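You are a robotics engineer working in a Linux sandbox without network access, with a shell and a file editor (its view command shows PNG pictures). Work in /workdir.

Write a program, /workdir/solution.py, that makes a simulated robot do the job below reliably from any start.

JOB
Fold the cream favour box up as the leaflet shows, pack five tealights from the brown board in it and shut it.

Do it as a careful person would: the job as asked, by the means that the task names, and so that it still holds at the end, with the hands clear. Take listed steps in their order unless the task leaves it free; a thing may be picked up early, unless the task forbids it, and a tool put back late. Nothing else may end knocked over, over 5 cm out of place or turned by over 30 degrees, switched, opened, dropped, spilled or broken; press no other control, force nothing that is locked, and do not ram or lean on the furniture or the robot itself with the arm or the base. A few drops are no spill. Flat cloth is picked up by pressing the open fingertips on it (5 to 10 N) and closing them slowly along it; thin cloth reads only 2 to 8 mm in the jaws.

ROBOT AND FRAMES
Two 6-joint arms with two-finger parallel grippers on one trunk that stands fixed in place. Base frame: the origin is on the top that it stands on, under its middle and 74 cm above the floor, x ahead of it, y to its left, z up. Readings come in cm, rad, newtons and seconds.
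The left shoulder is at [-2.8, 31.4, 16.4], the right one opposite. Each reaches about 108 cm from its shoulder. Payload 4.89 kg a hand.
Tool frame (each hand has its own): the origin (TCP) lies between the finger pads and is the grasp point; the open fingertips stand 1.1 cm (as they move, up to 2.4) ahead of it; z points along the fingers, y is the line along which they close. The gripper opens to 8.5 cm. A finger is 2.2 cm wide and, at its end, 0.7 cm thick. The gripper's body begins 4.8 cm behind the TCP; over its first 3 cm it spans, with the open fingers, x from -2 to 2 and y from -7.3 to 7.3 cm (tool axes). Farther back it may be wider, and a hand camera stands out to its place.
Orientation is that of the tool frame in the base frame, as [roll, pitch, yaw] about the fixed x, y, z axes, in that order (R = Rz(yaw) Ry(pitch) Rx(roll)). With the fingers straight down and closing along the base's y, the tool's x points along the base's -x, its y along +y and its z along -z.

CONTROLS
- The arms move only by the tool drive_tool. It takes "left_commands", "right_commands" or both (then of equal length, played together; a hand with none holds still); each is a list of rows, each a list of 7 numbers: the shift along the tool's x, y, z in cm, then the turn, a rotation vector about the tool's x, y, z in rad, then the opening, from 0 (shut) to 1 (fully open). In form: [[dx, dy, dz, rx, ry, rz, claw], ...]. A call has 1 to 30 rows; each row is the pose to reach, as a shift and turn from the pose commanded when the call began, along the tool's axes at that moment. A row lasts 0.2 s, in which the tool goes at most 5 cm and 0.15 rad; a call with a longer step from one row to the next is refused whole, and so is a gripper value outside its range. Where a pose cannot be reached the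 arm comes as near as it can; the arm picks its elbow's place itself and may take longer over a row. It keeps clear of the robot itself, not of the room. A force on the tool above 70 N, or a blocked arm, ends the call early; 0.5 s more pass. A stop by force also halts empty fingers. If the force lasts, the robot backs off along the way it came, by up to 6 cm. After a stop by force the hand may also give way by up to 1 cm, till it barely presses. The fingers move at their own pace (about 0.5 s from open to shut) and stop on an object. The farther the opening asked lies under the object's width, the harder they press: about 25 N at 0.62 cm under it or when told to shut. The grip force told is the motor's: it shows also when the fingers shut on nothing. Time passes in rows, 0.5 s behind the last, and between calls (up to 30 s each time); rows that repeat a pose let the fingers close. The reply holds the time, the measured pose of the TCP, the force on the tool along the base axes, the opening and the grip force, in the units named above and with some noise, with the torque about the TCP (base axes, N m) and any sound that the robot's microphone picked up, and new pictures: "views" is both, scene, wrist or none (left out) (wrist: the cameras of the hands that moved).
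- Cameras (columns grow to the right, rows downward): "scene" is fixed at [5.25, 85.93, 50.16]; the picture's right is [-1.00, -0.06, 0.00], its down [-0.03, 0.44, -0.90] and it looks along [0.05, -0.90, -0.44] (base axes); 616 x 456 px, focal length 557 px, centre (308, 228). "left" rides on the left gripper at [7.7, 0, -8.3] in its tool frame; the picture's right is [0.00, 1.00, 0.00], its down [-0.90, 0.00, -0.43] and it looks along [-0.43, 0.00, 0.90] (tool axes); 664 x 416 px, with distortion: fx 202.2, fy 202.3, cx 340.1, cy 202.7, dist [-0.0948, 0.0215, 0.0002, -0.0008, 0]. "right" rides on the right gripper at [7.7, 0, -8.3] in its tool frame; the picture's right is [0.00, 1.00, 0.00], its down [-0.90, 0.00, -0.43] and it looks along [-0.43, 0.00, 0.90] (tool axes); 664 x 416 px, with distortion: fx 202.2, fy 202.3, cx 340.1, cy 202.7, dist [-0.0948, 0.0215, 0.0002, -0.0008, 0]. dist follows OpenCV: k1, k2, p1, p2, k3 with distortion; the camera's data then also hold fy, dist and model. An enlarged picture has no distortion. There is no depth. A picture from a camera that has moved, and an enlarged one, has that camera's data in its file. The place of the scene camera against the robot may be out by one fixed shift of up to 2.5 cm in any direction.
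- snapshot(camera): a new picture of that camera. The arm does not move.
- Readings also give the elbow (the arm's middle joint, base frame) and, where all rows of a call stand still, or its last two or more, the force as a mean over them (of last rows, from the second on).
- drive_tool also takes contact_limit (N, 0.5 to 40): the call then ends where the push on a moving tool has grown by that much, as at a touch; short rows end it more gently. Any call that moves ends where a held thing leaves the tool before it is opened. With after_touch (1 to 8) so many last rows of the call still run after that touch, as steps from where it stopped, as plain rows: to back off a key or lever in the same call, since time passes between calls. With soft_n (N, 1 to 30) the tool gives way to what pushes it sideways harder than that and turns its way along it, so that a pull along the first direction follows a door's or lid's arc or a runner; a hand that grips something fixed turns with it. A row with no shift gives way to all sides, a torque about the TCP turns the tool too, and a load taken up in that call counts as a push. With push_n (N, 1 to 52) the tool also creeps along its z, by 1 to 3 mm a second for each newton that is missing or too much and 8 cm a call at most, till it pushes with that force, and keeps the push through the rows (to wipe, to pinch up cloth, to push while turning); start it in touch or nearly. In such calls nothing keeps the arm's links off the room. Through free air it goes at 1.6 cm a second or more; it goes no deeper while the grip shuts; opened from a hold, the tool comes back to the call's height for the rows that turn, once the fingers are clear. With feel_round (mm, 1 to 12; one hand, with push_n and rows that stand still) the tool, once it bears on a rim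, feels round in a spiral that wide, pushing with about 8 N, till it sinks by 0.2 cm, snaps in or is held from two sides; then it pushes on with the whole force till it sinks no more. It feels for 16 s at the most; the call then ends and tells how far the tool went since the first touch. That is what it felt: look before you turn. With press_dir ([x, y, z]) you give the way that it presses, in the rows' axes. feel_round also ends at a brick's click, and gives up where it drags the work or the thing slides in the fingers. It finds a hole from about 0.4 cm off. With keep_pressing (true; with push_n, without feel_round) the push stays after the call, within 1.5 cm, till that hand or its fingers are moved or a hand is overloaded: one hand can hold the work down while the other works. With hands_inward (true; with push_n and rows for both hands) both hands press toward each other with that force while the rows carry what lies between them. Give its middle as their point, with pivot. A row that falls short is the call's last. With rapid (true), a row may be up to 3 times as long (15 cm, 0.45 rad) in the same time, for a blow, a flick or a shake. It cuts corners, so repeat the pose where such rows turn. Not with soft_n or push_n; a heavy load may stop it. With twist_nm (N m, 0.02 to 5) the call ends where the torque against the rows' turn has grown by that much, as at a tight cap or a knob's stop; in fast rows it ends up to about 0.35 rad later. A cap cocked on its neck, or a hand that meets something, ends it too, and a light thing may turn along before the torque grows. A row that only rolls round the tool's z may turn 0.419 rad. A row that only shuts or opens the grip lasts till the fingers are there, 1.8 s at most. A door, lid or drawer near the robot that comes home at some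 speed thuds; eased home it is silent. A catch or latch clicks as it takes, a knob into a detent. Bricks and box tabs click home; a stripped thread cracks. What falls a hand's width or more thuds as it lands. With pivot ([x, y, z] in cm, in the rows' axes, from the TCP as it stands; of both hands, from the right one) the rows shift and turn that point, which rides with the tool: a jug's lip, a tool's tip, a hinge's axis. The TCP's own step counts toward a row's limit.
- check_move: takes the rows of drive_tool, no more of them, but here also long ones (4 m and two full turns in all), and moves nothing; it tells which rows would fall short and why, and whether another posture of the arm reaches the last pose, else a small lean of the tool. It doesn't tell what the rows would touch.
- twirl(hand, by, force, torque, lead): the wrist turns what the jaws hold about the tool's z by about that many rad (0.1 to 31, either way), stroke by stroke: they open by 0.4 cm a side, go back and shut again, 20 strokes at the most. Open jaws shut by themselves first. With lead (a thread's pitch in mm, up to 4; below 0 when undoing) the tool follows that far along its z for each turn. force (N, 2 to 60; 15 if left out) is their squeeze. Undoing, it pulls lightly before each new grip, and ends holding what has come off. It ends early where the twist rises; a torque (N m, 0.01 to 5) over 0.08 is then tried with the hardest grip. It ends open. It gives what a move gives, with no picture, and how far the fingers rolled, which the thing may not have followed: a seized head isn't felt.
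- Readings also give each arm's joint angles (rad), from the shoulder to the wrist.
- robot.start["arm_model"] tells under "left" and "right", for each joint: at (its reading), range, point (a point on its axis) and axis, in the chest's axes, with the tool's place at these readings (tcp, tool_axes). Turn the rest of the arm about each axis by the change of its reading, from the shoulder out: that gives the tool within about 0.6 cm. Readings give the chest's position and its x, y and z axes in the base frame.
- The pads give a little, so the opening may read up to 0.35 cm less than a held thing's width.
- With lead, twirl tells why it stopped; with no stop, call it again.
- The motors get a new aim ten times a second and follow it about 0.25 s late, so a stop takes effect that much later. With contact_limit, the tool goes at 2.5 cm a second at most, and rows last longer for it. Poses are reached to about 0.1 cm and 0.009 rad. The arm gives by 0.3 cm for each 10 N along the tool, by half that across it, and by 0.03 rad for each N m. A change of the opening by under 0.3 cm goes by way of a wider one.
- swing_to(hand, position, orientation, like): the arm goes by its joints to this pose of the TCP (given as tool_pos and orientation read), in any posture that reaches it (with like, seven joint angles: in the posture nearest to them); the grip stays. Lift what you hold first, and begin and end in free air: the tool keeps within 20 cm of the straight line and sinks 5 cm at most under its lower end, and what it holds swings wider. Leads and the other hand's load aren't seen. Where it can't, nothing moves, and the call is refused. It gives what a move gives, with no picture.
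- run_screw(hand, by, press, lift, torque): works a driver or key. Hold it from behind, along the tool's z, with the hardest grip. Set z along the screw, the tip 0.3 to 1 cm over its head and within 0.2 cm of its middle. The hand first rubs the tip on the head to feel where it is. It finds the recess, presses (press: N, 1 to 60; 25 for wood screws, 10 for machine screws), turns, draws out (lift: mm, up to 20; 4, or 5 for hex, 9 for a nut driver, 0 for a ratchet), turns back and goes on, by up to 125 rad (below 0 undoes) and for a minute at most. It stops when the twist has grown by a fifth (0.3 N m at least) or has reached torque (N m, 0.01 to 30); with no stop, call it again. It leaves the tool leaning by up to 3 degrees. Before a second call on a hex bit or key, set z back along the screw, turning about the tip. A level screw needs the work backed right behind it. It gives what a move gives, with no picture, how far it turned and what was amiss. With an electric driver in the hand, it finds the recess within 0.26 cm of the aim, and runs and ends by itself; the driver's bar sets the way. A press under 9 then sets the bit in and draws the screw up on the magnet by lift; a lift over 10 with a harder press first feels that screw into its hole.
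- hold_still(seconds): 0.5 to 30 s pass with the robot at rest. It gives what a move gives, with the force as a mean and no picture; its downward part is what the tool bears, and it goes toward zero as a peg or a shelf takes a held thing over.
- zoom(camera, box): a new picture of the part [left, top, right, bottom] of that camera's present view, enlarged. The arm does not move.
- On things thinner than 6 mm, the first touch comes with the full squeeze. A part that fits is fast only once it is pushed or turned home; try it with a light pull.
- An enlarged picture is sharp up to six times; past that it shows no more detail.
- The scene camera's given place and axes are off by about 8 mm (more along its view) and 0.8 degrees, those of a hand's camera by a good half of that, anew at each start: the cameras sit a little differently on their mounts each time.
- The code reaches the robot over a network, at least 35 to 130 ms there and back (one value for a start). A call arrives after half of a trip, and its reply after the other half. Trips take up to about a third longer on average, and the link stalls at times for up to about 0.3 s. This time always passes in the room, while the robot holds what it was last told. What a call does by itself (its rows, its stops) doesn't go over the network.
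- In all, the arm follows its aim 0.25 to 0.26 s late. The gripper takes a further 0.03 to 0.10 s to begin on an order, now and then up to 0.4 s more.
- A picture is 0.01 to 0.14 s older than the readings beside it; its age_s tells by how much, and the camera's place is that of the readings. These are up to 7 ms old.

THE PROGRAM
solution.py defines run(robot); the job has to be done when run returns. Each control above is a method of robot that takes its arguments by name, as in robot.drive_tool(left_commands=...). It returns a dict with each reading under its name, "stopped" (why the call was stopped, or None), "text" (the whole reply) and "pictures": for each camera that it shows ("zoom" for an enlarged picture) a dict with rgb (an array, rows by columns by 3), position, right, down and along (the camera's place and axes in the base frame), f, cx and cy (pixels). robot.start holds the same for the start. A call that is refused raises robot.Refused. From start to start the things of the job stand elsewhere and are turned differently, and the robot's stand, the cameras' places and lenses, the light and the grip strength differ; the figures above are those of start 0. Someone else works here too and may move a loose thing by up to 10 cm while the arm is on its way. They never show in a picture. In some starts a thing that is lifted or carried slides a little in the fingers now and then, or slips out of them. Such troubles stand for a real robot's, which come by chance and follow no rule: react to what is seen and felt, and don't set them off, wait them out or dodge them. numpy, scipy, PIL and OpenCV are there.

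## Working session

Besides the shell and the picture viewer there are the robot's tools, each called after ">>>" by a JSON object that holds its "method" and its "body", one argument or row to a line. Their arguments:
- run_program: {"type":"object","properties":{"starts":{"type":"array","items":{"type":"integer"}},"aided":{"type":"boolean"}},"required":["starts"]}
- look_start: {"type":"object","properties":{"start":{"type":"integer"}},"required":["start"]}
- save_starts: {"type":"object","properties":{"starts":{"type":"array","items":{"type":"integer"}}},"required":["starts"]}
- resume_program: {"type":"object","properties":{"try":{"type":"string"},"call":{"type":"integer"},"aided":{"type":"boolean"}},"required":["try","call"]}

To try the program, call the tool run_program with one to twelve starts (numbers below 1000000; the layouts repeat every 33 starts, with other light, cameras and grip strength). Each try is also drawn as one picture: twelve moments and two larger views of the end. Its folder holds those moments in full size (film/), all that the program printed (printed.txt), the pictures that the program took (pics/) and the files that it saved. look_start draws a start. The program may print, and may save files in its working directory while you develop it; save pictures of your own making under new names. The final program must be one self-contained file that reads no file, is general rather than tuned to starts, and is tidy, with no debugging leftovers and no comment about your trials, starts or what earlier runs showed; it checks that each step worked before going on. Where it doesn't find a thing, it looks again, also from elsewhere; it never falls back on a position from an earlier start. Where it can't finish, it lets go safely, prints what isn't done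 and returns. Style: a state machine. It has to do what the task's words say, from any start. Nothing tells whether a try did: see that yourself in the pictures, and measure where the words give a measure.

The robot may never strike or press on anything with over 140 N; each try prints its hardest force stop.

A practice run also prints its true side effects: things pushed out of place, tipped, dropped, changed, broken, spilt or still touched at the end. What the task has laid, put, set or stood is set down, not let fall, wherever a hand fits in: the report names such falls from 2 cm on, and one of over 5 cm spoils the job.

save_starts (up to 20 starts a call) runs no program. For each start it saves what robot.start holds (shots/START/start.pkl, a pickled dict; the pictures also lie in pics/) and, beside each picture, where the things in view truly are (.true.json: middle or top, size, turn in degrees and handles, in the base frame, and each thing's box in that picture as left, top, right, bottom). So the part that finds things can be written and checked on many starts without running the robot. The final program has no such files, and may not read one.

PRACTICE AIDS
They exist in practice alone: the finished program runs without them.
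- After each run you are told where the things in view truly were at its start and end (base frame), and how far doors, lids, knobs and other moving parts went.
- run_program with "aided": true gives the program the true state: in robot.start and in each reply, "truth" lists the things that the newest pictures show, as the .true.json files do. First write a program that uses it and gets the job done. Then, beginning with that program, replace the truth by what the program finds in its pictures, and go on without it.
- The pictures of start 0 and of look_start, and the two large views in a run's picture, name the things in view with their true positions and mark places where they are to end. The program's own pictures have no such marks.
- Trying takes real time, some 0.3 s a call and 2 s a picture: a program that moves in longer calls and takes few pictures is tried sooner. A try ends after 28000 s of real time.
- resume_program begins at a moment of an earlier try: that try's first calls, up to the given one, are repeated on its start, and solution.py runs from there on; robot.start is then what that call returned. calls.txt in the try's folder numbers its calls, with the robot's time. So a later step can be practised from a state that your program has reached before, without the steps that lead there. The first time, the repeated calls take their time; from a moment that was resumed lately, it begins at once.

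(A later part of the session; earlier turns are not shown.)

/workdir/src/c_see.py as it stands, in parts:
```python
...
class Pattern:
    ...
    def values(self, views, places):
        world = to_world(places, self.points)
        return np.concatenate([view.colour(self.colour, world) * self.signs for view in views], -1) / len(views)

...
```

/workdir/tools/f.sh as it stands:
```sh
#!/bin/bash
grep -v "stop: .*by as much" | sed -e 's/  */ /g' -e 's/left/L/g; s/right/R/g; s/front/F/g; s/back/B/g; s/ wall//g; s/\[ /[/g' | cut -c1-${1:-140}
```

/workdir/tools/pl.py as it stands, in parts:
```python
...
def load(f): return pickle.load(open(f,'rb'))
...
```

```bash
cd /workdir && ls runs | tail -40; for d in runs/046_start*; do echo "#### $d"; awk '/== fold_front/{p=1} /== fold_flap/{p=0} p' $d/log.txt | tools/f.sh 150 | grep -E "crease|relax|flat|slid|open|upright|catch|low|shut|down|loose|TROUBLE|view" | head -24; done
```

```text
040_start25
040_start4
041_start1
041_start11
041_start17
041_start25
042_start1
042_start11
042_start17
042_start25
043_start1
043_start11
043_start14
043_start17
044_start1
044_start11
044_start14
044_start17
045_start1
045_start11
045_start17
045_start2
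045_start23
045_start24
045_start26
045_start7
046_start1
046_start11
046_start110
046_start143
046_start17
046_start34
046_start44
046_start77
047_start14
047_start22
048_start16
048_start21
048_start28
048_start30
#### runs/046_start1
#### runs/046_start11
 [191] crease f [9.3 0.9 13.9] w 0.0 z 6.16 hf 36.7 top=53.5 inner=36.5 R F ear=110.7 L F ear=110.8 
 [193] relax f [4. -0.2 5.1] w 0.0 z 6.36 hf 36.3 top=41.5 R F ear=102.3 L F ear=102.4 
 [195] flat f [-2.3 -3.1 21.2] w 0.0 z 5.62 hf 36.8 top=96.3 inner=31.3 R F ear=90.1 L F ear=91.5 
 [197] relax f [0.8 -0.1 1.8] w 0.0 z 6.26 hf 36.5 top=63.0 inner=29.3 F=82.7 L F ear=89.6 
 [199] flat f [3.1 -4.8 24.8] w 0.0 z 5.71 hf 36.4 top=82.1 inner=32.7 
 [201] slid f [1. 0.3 0.3] w 0.0 z 6.61 hf 37.5 top=65.6 F=73.5 
 [203] open f [0.2 0.8 -0.1] w 6.56 z 5.52 hf 36.2 inner=27.7 top=49.9 F=50.7 
 [207] catch f [4.2 8.1 14.6] w 5.1 z 5.44 hf 36.2 inner=53.5 top=23.6 
 [210] low f [11.3 5.6 28.2] w 5.22 z 3.02 hf 37.5 inner=87.2 F=71.5 
 [213] shut f [5.1 8.3 13.1] w 5.2 z 2.72 hf 37.1 inner=91.6 top=28.5 F=62.8 R F ear=88.1 
 [215] low f [10.8 3.9 25.1] w 5.2 z 2.95 hf 37.2 top=22.8 F=70.8 
 [218] shut f [6.6 6.6 14.6] w 5.2 z 2.7 hf 35.5 F=63.2 top=27.7 
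 [220] low f [12.2 3.1 27.4] w 5.2 z 2.9 hf 36.1 top=22.8 F=71.6 
 [223] shut f [4.5 7.5 13. ] w 5.2 z 2.65 hf 36.3 inner=93.5 F=64.0 top=26.6 
TROUBLE the inner does not come down
[229] t=529.7 view L [34.2 -6.8 -65. ] top=14.9 F=8.4 R F ear=80.9 L side=39.3
TROUBLE there is no room to work
[233] t=565.8 view R [30. -2.3 -45. ] inner=91.5 top=-0.1 F=-4.7 B=30.8
#### runs/046_start110
 [188] crease f [5.5 -3.5 11.7] w 0.0 z 6.01 hf 36.5 top=67.0 inner=19.1 L F ear=96.9 R F ear=97.0 
 [190] relax f [2.5 -2.2 5.2] w 0.0 z 6.29 hf 35.7 top=52.7 L F ear=94.0 R F ear=94.1 
 [192] flat f [-1.1 -8.1 25.8] w 0.0 z 5.58 hf 36.0 top=96.8 inner=16.5 L F ear=91.3 R F ear=90.4 
 [194] relax f [1.3 -0.1 2.6] w 0.0 z 6.15 hf 35.0 top=66.6 F=87.7 L F ear=89.5 
 [196] flat f [1.5 -6.5 26.1] w 0.0 z 5.58 hf 36.1 top=97.1 
 [198] slid f [1.3 0.7 1.2] w 0.0 z 6.51 hf 35.6 top=70.8 F=84.4 
 [200] open f [-0.8 -0.4 1.2] w 6.6 z 5.48 hf 36.0 top=80.9 inner=19.7 F=66.8 
 [204] catch f [0.5 0.7 1.6] w 4.25 z 4.48 hf 35.2 top=88.8 inner=21.4 
 [209] low f [3.9 -1.9 4.4] w 2.8 z 1.79 hf 38.2 inner=56.1 top=97.1 
 [212] shut f [-3.9 -1.4 -0.6] w 1.85 z 1.87 hf 39.8 inner=84.1 top=82.3 
 [214] low f [3.5 1. 3.4] w 2.77 z 1.75 hf 39.7 inner=71.1 top=84.1 
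 [217] shut f [6. -3.2 2.5] w 0.91 z 1.86 hf 39.3 inner=109.4 top=70.7 
 [219] down f [7.9 -4.7 13.8] w 0.98 z 1.73 hf 39.1 inner=100.5 top=79.8 heard: click, click
 [221] loose f [0.1 0.4 0.8] w 2.65 z 1.46 hf 39.6 
[228] t=518.6 view R [21.2 13.3 27. ] 
#### runs/046_start143
 [214] crease f [5.6 -1.3 10.8] w 0.0 z 5.85 hf 35.0 top=69.5 inner=9.6 
 [216] relax f [3.3 0.8 3.2] w 0.0 z 6.1 hf 35.2 top=56.9 
 [218] flat f [-0.6 -6.8 25.7] w 0.0 z 5.44 hf 35.6 top=96.2 inner=7.0 
 [220] relax f [0. -0.4 1.4] w 0.0 z 6.02 hf 34.2 top=64.0 
 [222] flat f [-0.9 -4.4 22.6] w 0.0 z 5.45 hf 33.9 top=96.6 
 [224] slid f [0.7 0.6 0.9] w 0.0 z 6.42 hf 34.1 top=71.0 F=87.5 L side=90.0 
 [226] open f [-0. -0.3 0.9] w 6.55 z 5.39 hf 34.0 top=83.7 inner=10.9 F=70.5 R F ear=88.5 
 [230] catch f [1.7 -1. 2.7] w 4.04 z 4.43 hf 35.5 top=94.8 F=90.4 
 [234] low f [0.9 -0.2 4.1] w 2.58 z 1.49 hf 38.7 inner=58.7 top=97.6 
 [237] shut f [2.3 1. 2.9] w 0.9 z 1.63 hf 40.2 inner=110.0 top=70.1 
 [239] down f [6. -3.9 13.9] w 0.99 z 1.53 hf 38.5 inner=100.5 top=79.9 heard: click, click
 [241] loose f [-0.4 -0.1 -1.2] w 2.68 z 1.13 hf 40.0 
[248] t=580.6 view R [22.9 10.7 9. ] 
#### runs/046_start17
 [183] crease f [1.1 -3. 8.3] w 0.0 z 6.4 hf 35.8 inner=8.7 top=51.3 R F ear=90.2 
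 [185] relax f [1.3 0.6 3. ] w 0.0 z 6.64 hf 35.1 top=42.0 
 [187] flat f [-0.6 -0.5 16. ] w 0.0 z 5.6 hf 36.0 top=95.2 inner=7.0 F=87.3 
 [189] relax f [2. -1. 1.] w 0.0 z 6.45 hf 36.9 top=58.1 
 [191] flat f [0.5 -0.6 16. ] w 0.0 z 5.59 hf 36.0 top=95.3 
 [193] slid f [1.2 -1.2 0.8] w 0.0 z 6.98 hf 36.0 top=66.1 
 [195] open f [0.1 -0.7 0.7] w 6.59 z 5.96 hf 36.6 top=77.7 F=73.0 
 [199] catch f [-0.2 0.2 2.6] w 4.26 z 4.83 hf 35.9 top=93.7 inner=10.5 F=88.9 
 [202] low f [-2.4 -0.4 4.3] w 2.7 z 1.91 hf 35.9 top=97.8 inner=55.9 L side=90.0 
 [205] shut f [-0.6 0.7 0.2] w 0.92 z 2.09 hf 35.3 top=70.4 inner=109.7 
 [207] down f [3.3 -1.6 14.4] w 0.92 z 2.07 hf 34.9 
 [209] loose f [-0.3 1.3 -0.5] w 2.75 z 1.65 hf 34.6 inner=102.2 top=76.8 
[221] t=524.0 view R [10.6 18.7 51. ] 
#### runs/046_start34
 [174] crease f [2. -0.5 10.3] w 0.0 z 6.13 hf 33.7 inner=6.8 top=56.2 L F ear=90.2 
 [176] relax f [3.5 0.3 3.3] w 0.0 z 6.32 hf 34.0 top=47.9 
 [178] flat f [-0.3 -3. 20.3] w 0.0 z 5.58 hf 33.9 top=93.3 F=88.3 
 [180] relax f [1.9 -1.8 0.7] w 0.0 z 6.29 hf 33.6 top=57.2 
 [182] flat f [-0.1 -3.7 19.8] w 0.0 z 5.56 hf 33.5 top=95.3 F=86.4 
 [184] slid f [0.6 -0.1 1. ] w 0.0 z 6.6 hf 33.4 top=69.0 F=88.5 
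 [186] open f [0.3 -0.5 0.7] w 6.53 z 5.62 hf 33.3 top=81.5 F=72.9 
 [190] catch f [-1. -0.9 2.7] w 4.29 z 4.67 hf 33.5 top=95.0 inner=10.3 R side=89.8 
 [193] low f [-1.3 0.4 2.4] w 2.68 z 1.63 hf 33.6 inner=58.3 top=97.5 F=89.7 
 [196] shut f [-2.4 1.3 -0.2] w 0.93 z 1.78 hf 33.3 inner=109.0 top=71.1 
 [198] down f [-5.2 -2.8 14.3] w 0.93 z 1.78 hf 33.0 
 [200] loose f [0.2 -0.3 -0.1] w 2.74 z 1.39 hf 33.7 inner=102.2 top=76.9 
[212] t=504.6 view R [16.9 8.6 103. ] 
#### runs/046_start44
#### runs/046_start77
```

```bash
cd /workdir && cat src/x2.py; for d in runs/046_start{110,143,17,34} runs/045_start{1,7,23,24,26}; do echo "#### $d"; awk '/== shut_lid/{p=1} p' $d/log.txt | sed -e 's/stop: .*by as much.*/STOP/' | tools/f.sh 150 | head -22; done
```

```text
def lid(F,mark):
    def press(dy,dz):
        F.rig.play({F.worker:F.poses([shifted_mark(mark,vec(0,dy,dz))])},contact_limit=15); DEV.say(F,f'lid press {dy} {dz}')
    press(-.4,-.4); press(0,3); F.rig.call('hold_still',seconds=25); press(0,3.1)
DEV.lid=lid
VAR={(-12.01, 1.27, 107.8): (105, 166), (-8.18, 1.6, 81.3): (135, 166), (-9.73, -0.83, 80.18): (105, 140), (-20.62, -32.61, 129.82): (105, 166), (-44.4, 65.92, 74.41): (120, 122), (-9.21, -0.1, 80.46): (150, 166), (-7.61, 1.27, 81.72): (181, 125), (-7.83, -0.17, 81.45): (90, 150)}
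def variant():
    p=F.rig.robot.start['pictures']['scene']['position']; fl,wi=VAR[min(VAR,key=lambda k:norm(np.array(k)-p))]
    BENDS.update({'flap':(fl,fl*.57),'left wing':(wi,wi*.57),'right wing':(wi,wi*.57)}); DEV.log('variant',fl,wi)
#### runs/046_start110
== shut_lid
 plan lid 2.5 -1 [0.3 -6.7 -11.69 1.58 1.76 -6.4 0.22 -0.37 85.46]
 STOP
 touch -0.09929637213042208 [-0.7 -0.1 1.9]
 [426] lid 44 f [3.1 2.1 2.2] w 0.0 z 12.24 hf [-2.13 28.1 ] lid=43.7 R wing=56.7 
 [430] lid free f [0.5 0.2 0.7] w 0.0 z 12.24 hf [0.9 -0.2] L wing=56.5 B=90.5 
 [433] lid 56 f [2.5 -0.1 10.8] w 0.0 z 10.87 hf [0.71 0.3 ] lid=49.9 R wing=44.0 L wing=44.0 
 [436] lid bent f [1.2 1.3 5.3] w 0.0 z 10.63 hf [-0.87 0. ] flap=129.5 R wing=41.1 L wing=41.1 
 [439] lid guided 62 f [1.5 -0. 9.4] w 0.0 z 10.02 hf [-1.47 -0.8 ] lid=56.2 top=89.8 inner=89.4 R wing=31.8 L wing=31.8 
 [442] lid guided 68 f [-1.2 0.9 4.9] w 0.0 z 8.92 hf [-1.3 -1.5] flap=133.8 lid=64.1 R wing=21.6 
 STOP
 [445] lid guided 74 f [-0.2 0. 2.2] w 0.0 z 8.44 hf [-0.73 -0.4 ] lid=67.9 R wing=16.5 
 [448] lid alone f [1. -0.3 3. ] w 0.0 z 8.39 hf [0.25 -0.3 ] flap=103.1 L wing=16.4 
 [451] lid 82 f [-0.9 -2.2 5.3] w 0.0 z 6.58 hf [-0.71 -0.1 ] lid=83.0 R B ear=91.0 R wing=-5.2 L wing=-5.2 
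 STOP
 [454] lid 88 f [1.4 1.3 4.3] w 0.0 z 5.97 hf [0.21 0.3 ] lid=88.6 
 STOP
 [457] lid 91 f [0.4 0.2 5.4] w 0.0 z 5.96 hf [-0.78 -0.3 ] 
 STOP
 [460] lid press -0.4 -0.4 f [-1. -1.6 4.3] w 0.0 z 5.98 hf [0.6 -0.4] 
 [463] lid press 0 3 f [-0.2 -0.4 0.1] w 0.0 z 8.32 hf [-0.38 0.1 ] lid=74.6 B=86.4 L wing=1.8 R wing=2.1 
 [467] lid press 0 3.1 f [0.7 0.3 0.2] w 0.0 z 8.31 hf [0.18 0.3 ] 
#### runs/046_start143
== shut_lid
 plan lid 1.8 -1 [2. -2. 3.33 1.23 2.31 -6.4 -0.07 -0.56 84.97]
 STOP
 touch -0.02724287593011332 [0.1 -0.9 0.5]
 [436] lid 44 f [0.8 0.4 0.6] w 0.02 z 12.3 hf [-1.44 26.8 ] lid=43.1 
 [440] lid free f [0.5 -0.8 0.6] w 0.02 z 12.3 hf [0.1 0. ] L wing=86.9 B=90.5 
 [443] lid 56 f [0.5 -0.8 0.3] w 0.02 z 10.54 hf [0.7 0.2] lid=56.1 R wing=87.9 R B ear=90.0 
 [446] lid bent f [-0.9 0.1 0.8] w 0.02 z 10.5 hf [-1.52 0.7 ] flap=72.4 lid=67.3 
 [449] lid guided 62 f [1.4 -0.4 1. ] w 0.02 z 9.58 hf [-2.09 -0.1 ] lid=72.1 
 [452] lid guided 68 f [0.4 1.1 1.2] w 0.02 z 8.69 hf [-1.35 0.7 ] flap=66.9 lid=76.9 
 [455] lid guided 74 f [-0.1 -0.5 1.7] w 0.02 z 7.76 hf [-0.44 0.1 ] flap=53.8 lid=81.7 
 [458] lid alone f [-0.4 -0.7 0.8] w 0.02 z 7.75 hf [0.13 -0.2 ] flap=51.1 
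 [461] lid 82 f [-0.8 0.8 5.3] w 0.02 z 6.55 hf [-0.18 0.1 ] lid=86.8 flap=29.9 
 STOP
 [464] lid 88 f [0.4 0.7 5.8] w 0.02 z 6.29 hf [0.46 -0.2 ] lid=88.4 flap=11.3 
 STOP
 [467] lid 91 f [1.3 0.5 0.9] w 0.02 z 6.13 hf [0.1 -0.6] lid=91.0 flap=-6.8 
 STOP
 [470] lid press -0.4 -0.4 f [0.8 0.3 3.6] w 0.02 z 6.1 hf [0.41 0.2 ] flap=-9.8 
 [473] lid press 0 3 f [0.1 0.2 0. ] w 0.02 z 7.88 hf [-0.56 1.1 ] flap=-5.2 lid=81.9 
 [477] lid press 0 3.1 f [-0.2 0.5 1.5] w 0.02 z 7.99 hf [-0.03 0.2 ] 
 B 51.0
#### runs/046_start17
== shut_lid
 plan lid -0.2 1 [-0.21 -10. 2.02 0.4 5. -6.4 0.6 -0.2 96.28]
 plan moved lid 2.3 [26.56 9.8 -1.24]
 shift L 1 3.0 [24. 9.6 20. ] -> [26.56 9.8 -1.24]
[438] t=1113.5 view L [26.6 10. -1. ] 
 plan lid 2.4 -1 [1.9 -5.88 -11.37 1.68 4. -6.4 0.04 -0.57 84.97]
 STOP
 touch -0.1394107641923792 [0.2 1.8 0.6]
 [450] lid 44 f [2. 0.4 0.4] w 0.0 z 12.46 hf [-5.22 26.8 ] lid=42.7 
 [454] lid free f [1.6 0.1 0.5] w 0.0 z 12.45 hf [0.32 0. ] B=90.5 
 [457] lid 56 f [0.5 0.1 1.1] w 0.0 z 10.86 hf [-0.3 0. ] lid=54.9 
 [460] lid bent f [0.5 -0.6 0.5] w 0.0 z 10.79 hf [-0.8 0.5] flap=112.8 
 [463] lid guided 62 f [0.6 -0.8 0.7] w 0.0 z 9.89 hf [-1.02 -0.4 ] lid=61.9 
 [466] lid guided 68 f [0.4 0.3 1.8] w 0.0 z 9.04 hf [-1.1 -0.2] lid=68.2 flap=110.4 
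 [469] lid guided 74 f [0.9 0.1 3.3] w 0.0 z 8.02 hf [-1.52 -1.3 ] lid=73.7 flap=114.0 
 [472] lid alone f [0.2 -0.3 0.9] w 0.0 z 8.0 hf [-0.7 -0.3] flap=99.5 
 [475] lid 82 f [0.6 -0.6 1. ] w 0.0 z 6.62 hf [-0.8 0.4] lid=84.5 flap=94.8 
 [478] lid 88 f [0.2 0.2 1.8] w 0.0 z 5.54 hf [0.49 0. ] lid=92.7 flap=87.5 
 STOP
 [481] lid 91 f [0.3 -0.6 2.4] w 0.0 z 5.52 hf [0.4 0.2] 
 STOP
 [484] lid press -0.4 -0.4 f [-0.4 -0. 3.3] w 0.0 z 5.48 hf [-0.09 0.5 ] B=88.9 
#### runs/046_start34
== shut_lid
 plan lid 2.4 1 [-0.52 -4.86 -7.8 1.44 -4.6 -6.4 -0.26 -0.58 -99.26]
 STOP
 touch -0.09765160509291504 [0.2 1.3 1.5]
 [426] lid 44 f [1. 0.2 0.1] w 0.0 z 12.4 hf [-2. 25.7] lid=44.1 
 [430] lid free f [0.5 0.1 1. ] w 0.0 z 12.38 hf [-1.15 0.4 ] B=90.5 
 [433] lid 56 f [1. -0. 0.9] w 0.0 z 10.77 hf [0.78 -0.6 ] lid=55.8 
 [436] lid bent f [1. -0.1 0. ] w 0.0 z 10.8 hf [-1.88 0.3 ] flap=109.1 
 [439] lid guided 62 f [1.3 1.5 0.5] w 0.0 z 9.91 hf [-1.24 0. ] lid=63.3 
 [442] lid guided 68 f [1.9 0.4 1.7] w 0.0 z 9.07 hf [-1.65 -0.6 ] lid=68.7 
 [445] lid guided 74 f [0.3 -0.8 2. ] w 0.0 z 8.09 hf [-1.72 -0.5 ] lid=74.8 flap=102.9 
 [448] lid alone f [0.1 -0.8 1.7] w 0.0 z 8.07 hf [0.15 -0.5 ] flap=98.1 
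 [451] lid 82 f [-0.1 -0.1 1.5] w 0.0 z 6.65 hf [0.67 -0.6 ] lid=84.8 flap=94.4 
 [454] lid 88 f [-0.2 0.2 1.2] w 0.0 z 5.54 hf [-0.41 -0.9 ] lid=92.7 flap=87.4 
 [457] lid 91 f [0.9 0.2 8.5] w 0.0 z 5.46 hf [0.26 0. ] 
 [460] lid press -0.4 -0.4 f [6.5 -0.3 13.7] w 0.0 z 5.42 hf [0.35 0.9 ] 
 [463] lid press 0 3 f [-0.2 -0.6 0.7] w 0.0 z 8.24 hf [-0.78 -0.9 ] 
 [467] lid press 0 3.1 f [0.4 0.7 0. ] w 0.0 z 8.34 hf [0.44 1. ] 
[473] t=1120.8 view R [27.1 20.1 157. ] L B ear=89.5 B=87.7
[476] t=1143.7 view R [27.1 20.1 157. ] 
#### runs/045_start1
#### runs/045_start7
#### runs/045_start23
#### runs/045_start24
#### runs/045_start26
```

```bash
cd /workdir && grep -h "left the tool" runs/04[3-6]*/log.txt | cut -c1-160 | sort | uniq -c | sort -rn | head; grep -hE "^ (lifted|carried|down|slid|open) " runs/046_start{110,143,17,34}/log.txt | awk '{print $1,$2,$3}' | sort | uniq -c | sort -k2,2 -k1,1rn | awk '{printf "%s; ", $0} END{print ""}' | sed 's/  */ /g' | cut -c1-1500; python3 - <<'E'
import pickle
L=pickle.load(open('/workdir/tmp/layouts.pkl','rb'))
print([len(l['tl']) for l in (L.values() if isinstance(L,dict) else L)])
E
```

```text
      2    stop: stopped in row 1 (right hand): the held thing left the tool; the commanded pose is now the measured one |  [ 1.4   0.18  2.67  3.14  2.02 -0.23] [ 0.92
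      1    stop: stopped in row 6 (right hand): the held thing left the tool; the commanded pose is now the measured one |  [ 0.85  0.33  2.29  2.8   1.12 -1.23] [ 1.01
      1    stop: stopped in row 5 (right hand): the held thing left the tool; the commanded pose is now the measured one |  [1.11 0.01 2.68 2.71 2.08 0.66] [1.02 0.34 2
      1    stop: stopped in row 5 (right hand): the held thing left the tool; the commanded pose is now the measured one |  [ 1.43 -0.18  2.7   2.26  2.03  1.67] [1.23 
      1    stop: stopped in row 5 (right hand): the held thing left the tool; the commanded pose is now the measured one |  [ 0.21 -0.17  2.65  2.09  1.17 -1.7 ] [ 0.99
      1    stop: stopped in row 5 (right hand): the held thing left the tool; the commanded pose is now the measured one |  [ 0.14 -0.2   2.66  2.07  1.21 -1.78] [ 0.96
      1    stop: stopped in row 4 (right hand): the held thing left the tool; the commanded pose is now the measured one |  [ 1.43 -0.15  2.7   2.37  2.03  1.75] [1.19 
      1    stop: stopped in row 4 (right hand): the held thing left the tool; the commanded pose is now the measured one |  [ 1.41  0.17  2.67  3.11  2.03 -0.21] [ 0.92
      1    stop: stopped in row 4 (right hand): the held thing left the tool; the commanded pose is now the measured one |  [ 1.41  0.17  2.67  3.11  2.02 -0.22] [ 0.92
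      1    stop: stopped in row 4 (right hand): the held thing left the tool; the commanded pose is now the measured one |  [ 1.41  0.16  2.67  3.1   2.02 -0.22] [ 0.92
 3 carried 4.18 [; 1 carried 4.13 [; 1 carried 4.15 [; 1 carried 4.15 [-0.1; 1 carried 4.15 [-0.4; 1 carried 4.16 [; 1 carried 4.16 [-0.5; 1 carried 4.18 [-0.4; 1 carried 4.18 [0.5; 1 carried 4.19 [-0.2; 1 carried 4.19 [-0.3; 1 carried 4.19 [0.; 1 carried 4.2 [-0.2; 1 carried 4.2 [-0.4; 1 carried 4.2 [-0.5; 1 carried 4.21 [-0.2; 1 carried 4.21 [-0.5; 1 carried 4.21 [-1.6; 1 down False -0.001904456683031075; 1 down False 0.010989669882668363; 1 down False 0.2580964287575651; 1 down False 0.27810672713723505; 1 down True -0.0018478041505876064; 1 down True -0.0021536678777569485; 1 down True -0.0038454287601923376; 1 down True -0.02188207772537165; 1 down True -0.0618643878600742; 1 down True -0.07188668089582295; 1 down True 0.03812930304101725; 1 down True 0.07809537892116847; 1 down True 0.07810948612042967; 1 down True 0.0880955839437303; 1 down True 0.10811919523065905; 1 down True 0.12168605744639294; 1 down True 0.12810204263564984; 1 down True 0.1380995859008678; 1 down True 0.16809991661788493; 1 down True 0.2881004487800869; 2 lifted 4.16 [; 2 lifted 4.18 [-0.1; 2 lifted 4.19 [; 2 lifted 4.2 [; 1 lifted 4.13 [0.; 1 lifted 4.15 [; 1 lifted 4.15 [-0.1; 1 lifted 4.15 [0.1; 1 lifted 4.18 [; 1 lifted 4.18 [-0.3; 1 lifted 4.18 [-1.3; 1 lifted 4.19 [-1.1; 1 lifted 4.2 [-0.3; 1 lifted 4.21 [; 1 lifted 4.21 [-0.1; 1 lifted 4.21 [0.5; 2 open 4.83 [-0.4; 2 open 4.84 [-0.1; 1 open 4.81 [-0.1; 1 open 4.81 [0.4; 1 open 4.82 [-0.3; 1 open 4.83 [-0.5; 1 open 4.83 [0.1; 1 open 4.83 [0
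[5, 5, 5, 5, 5, 5, 5, 5, 5, 5, 5, 5, 5, 5, 5, 5, 5, 5, 5, 5, 5, 5, 5, 5, 5, 5, 5, 5, 5, 5, 5, 5, 5]
```

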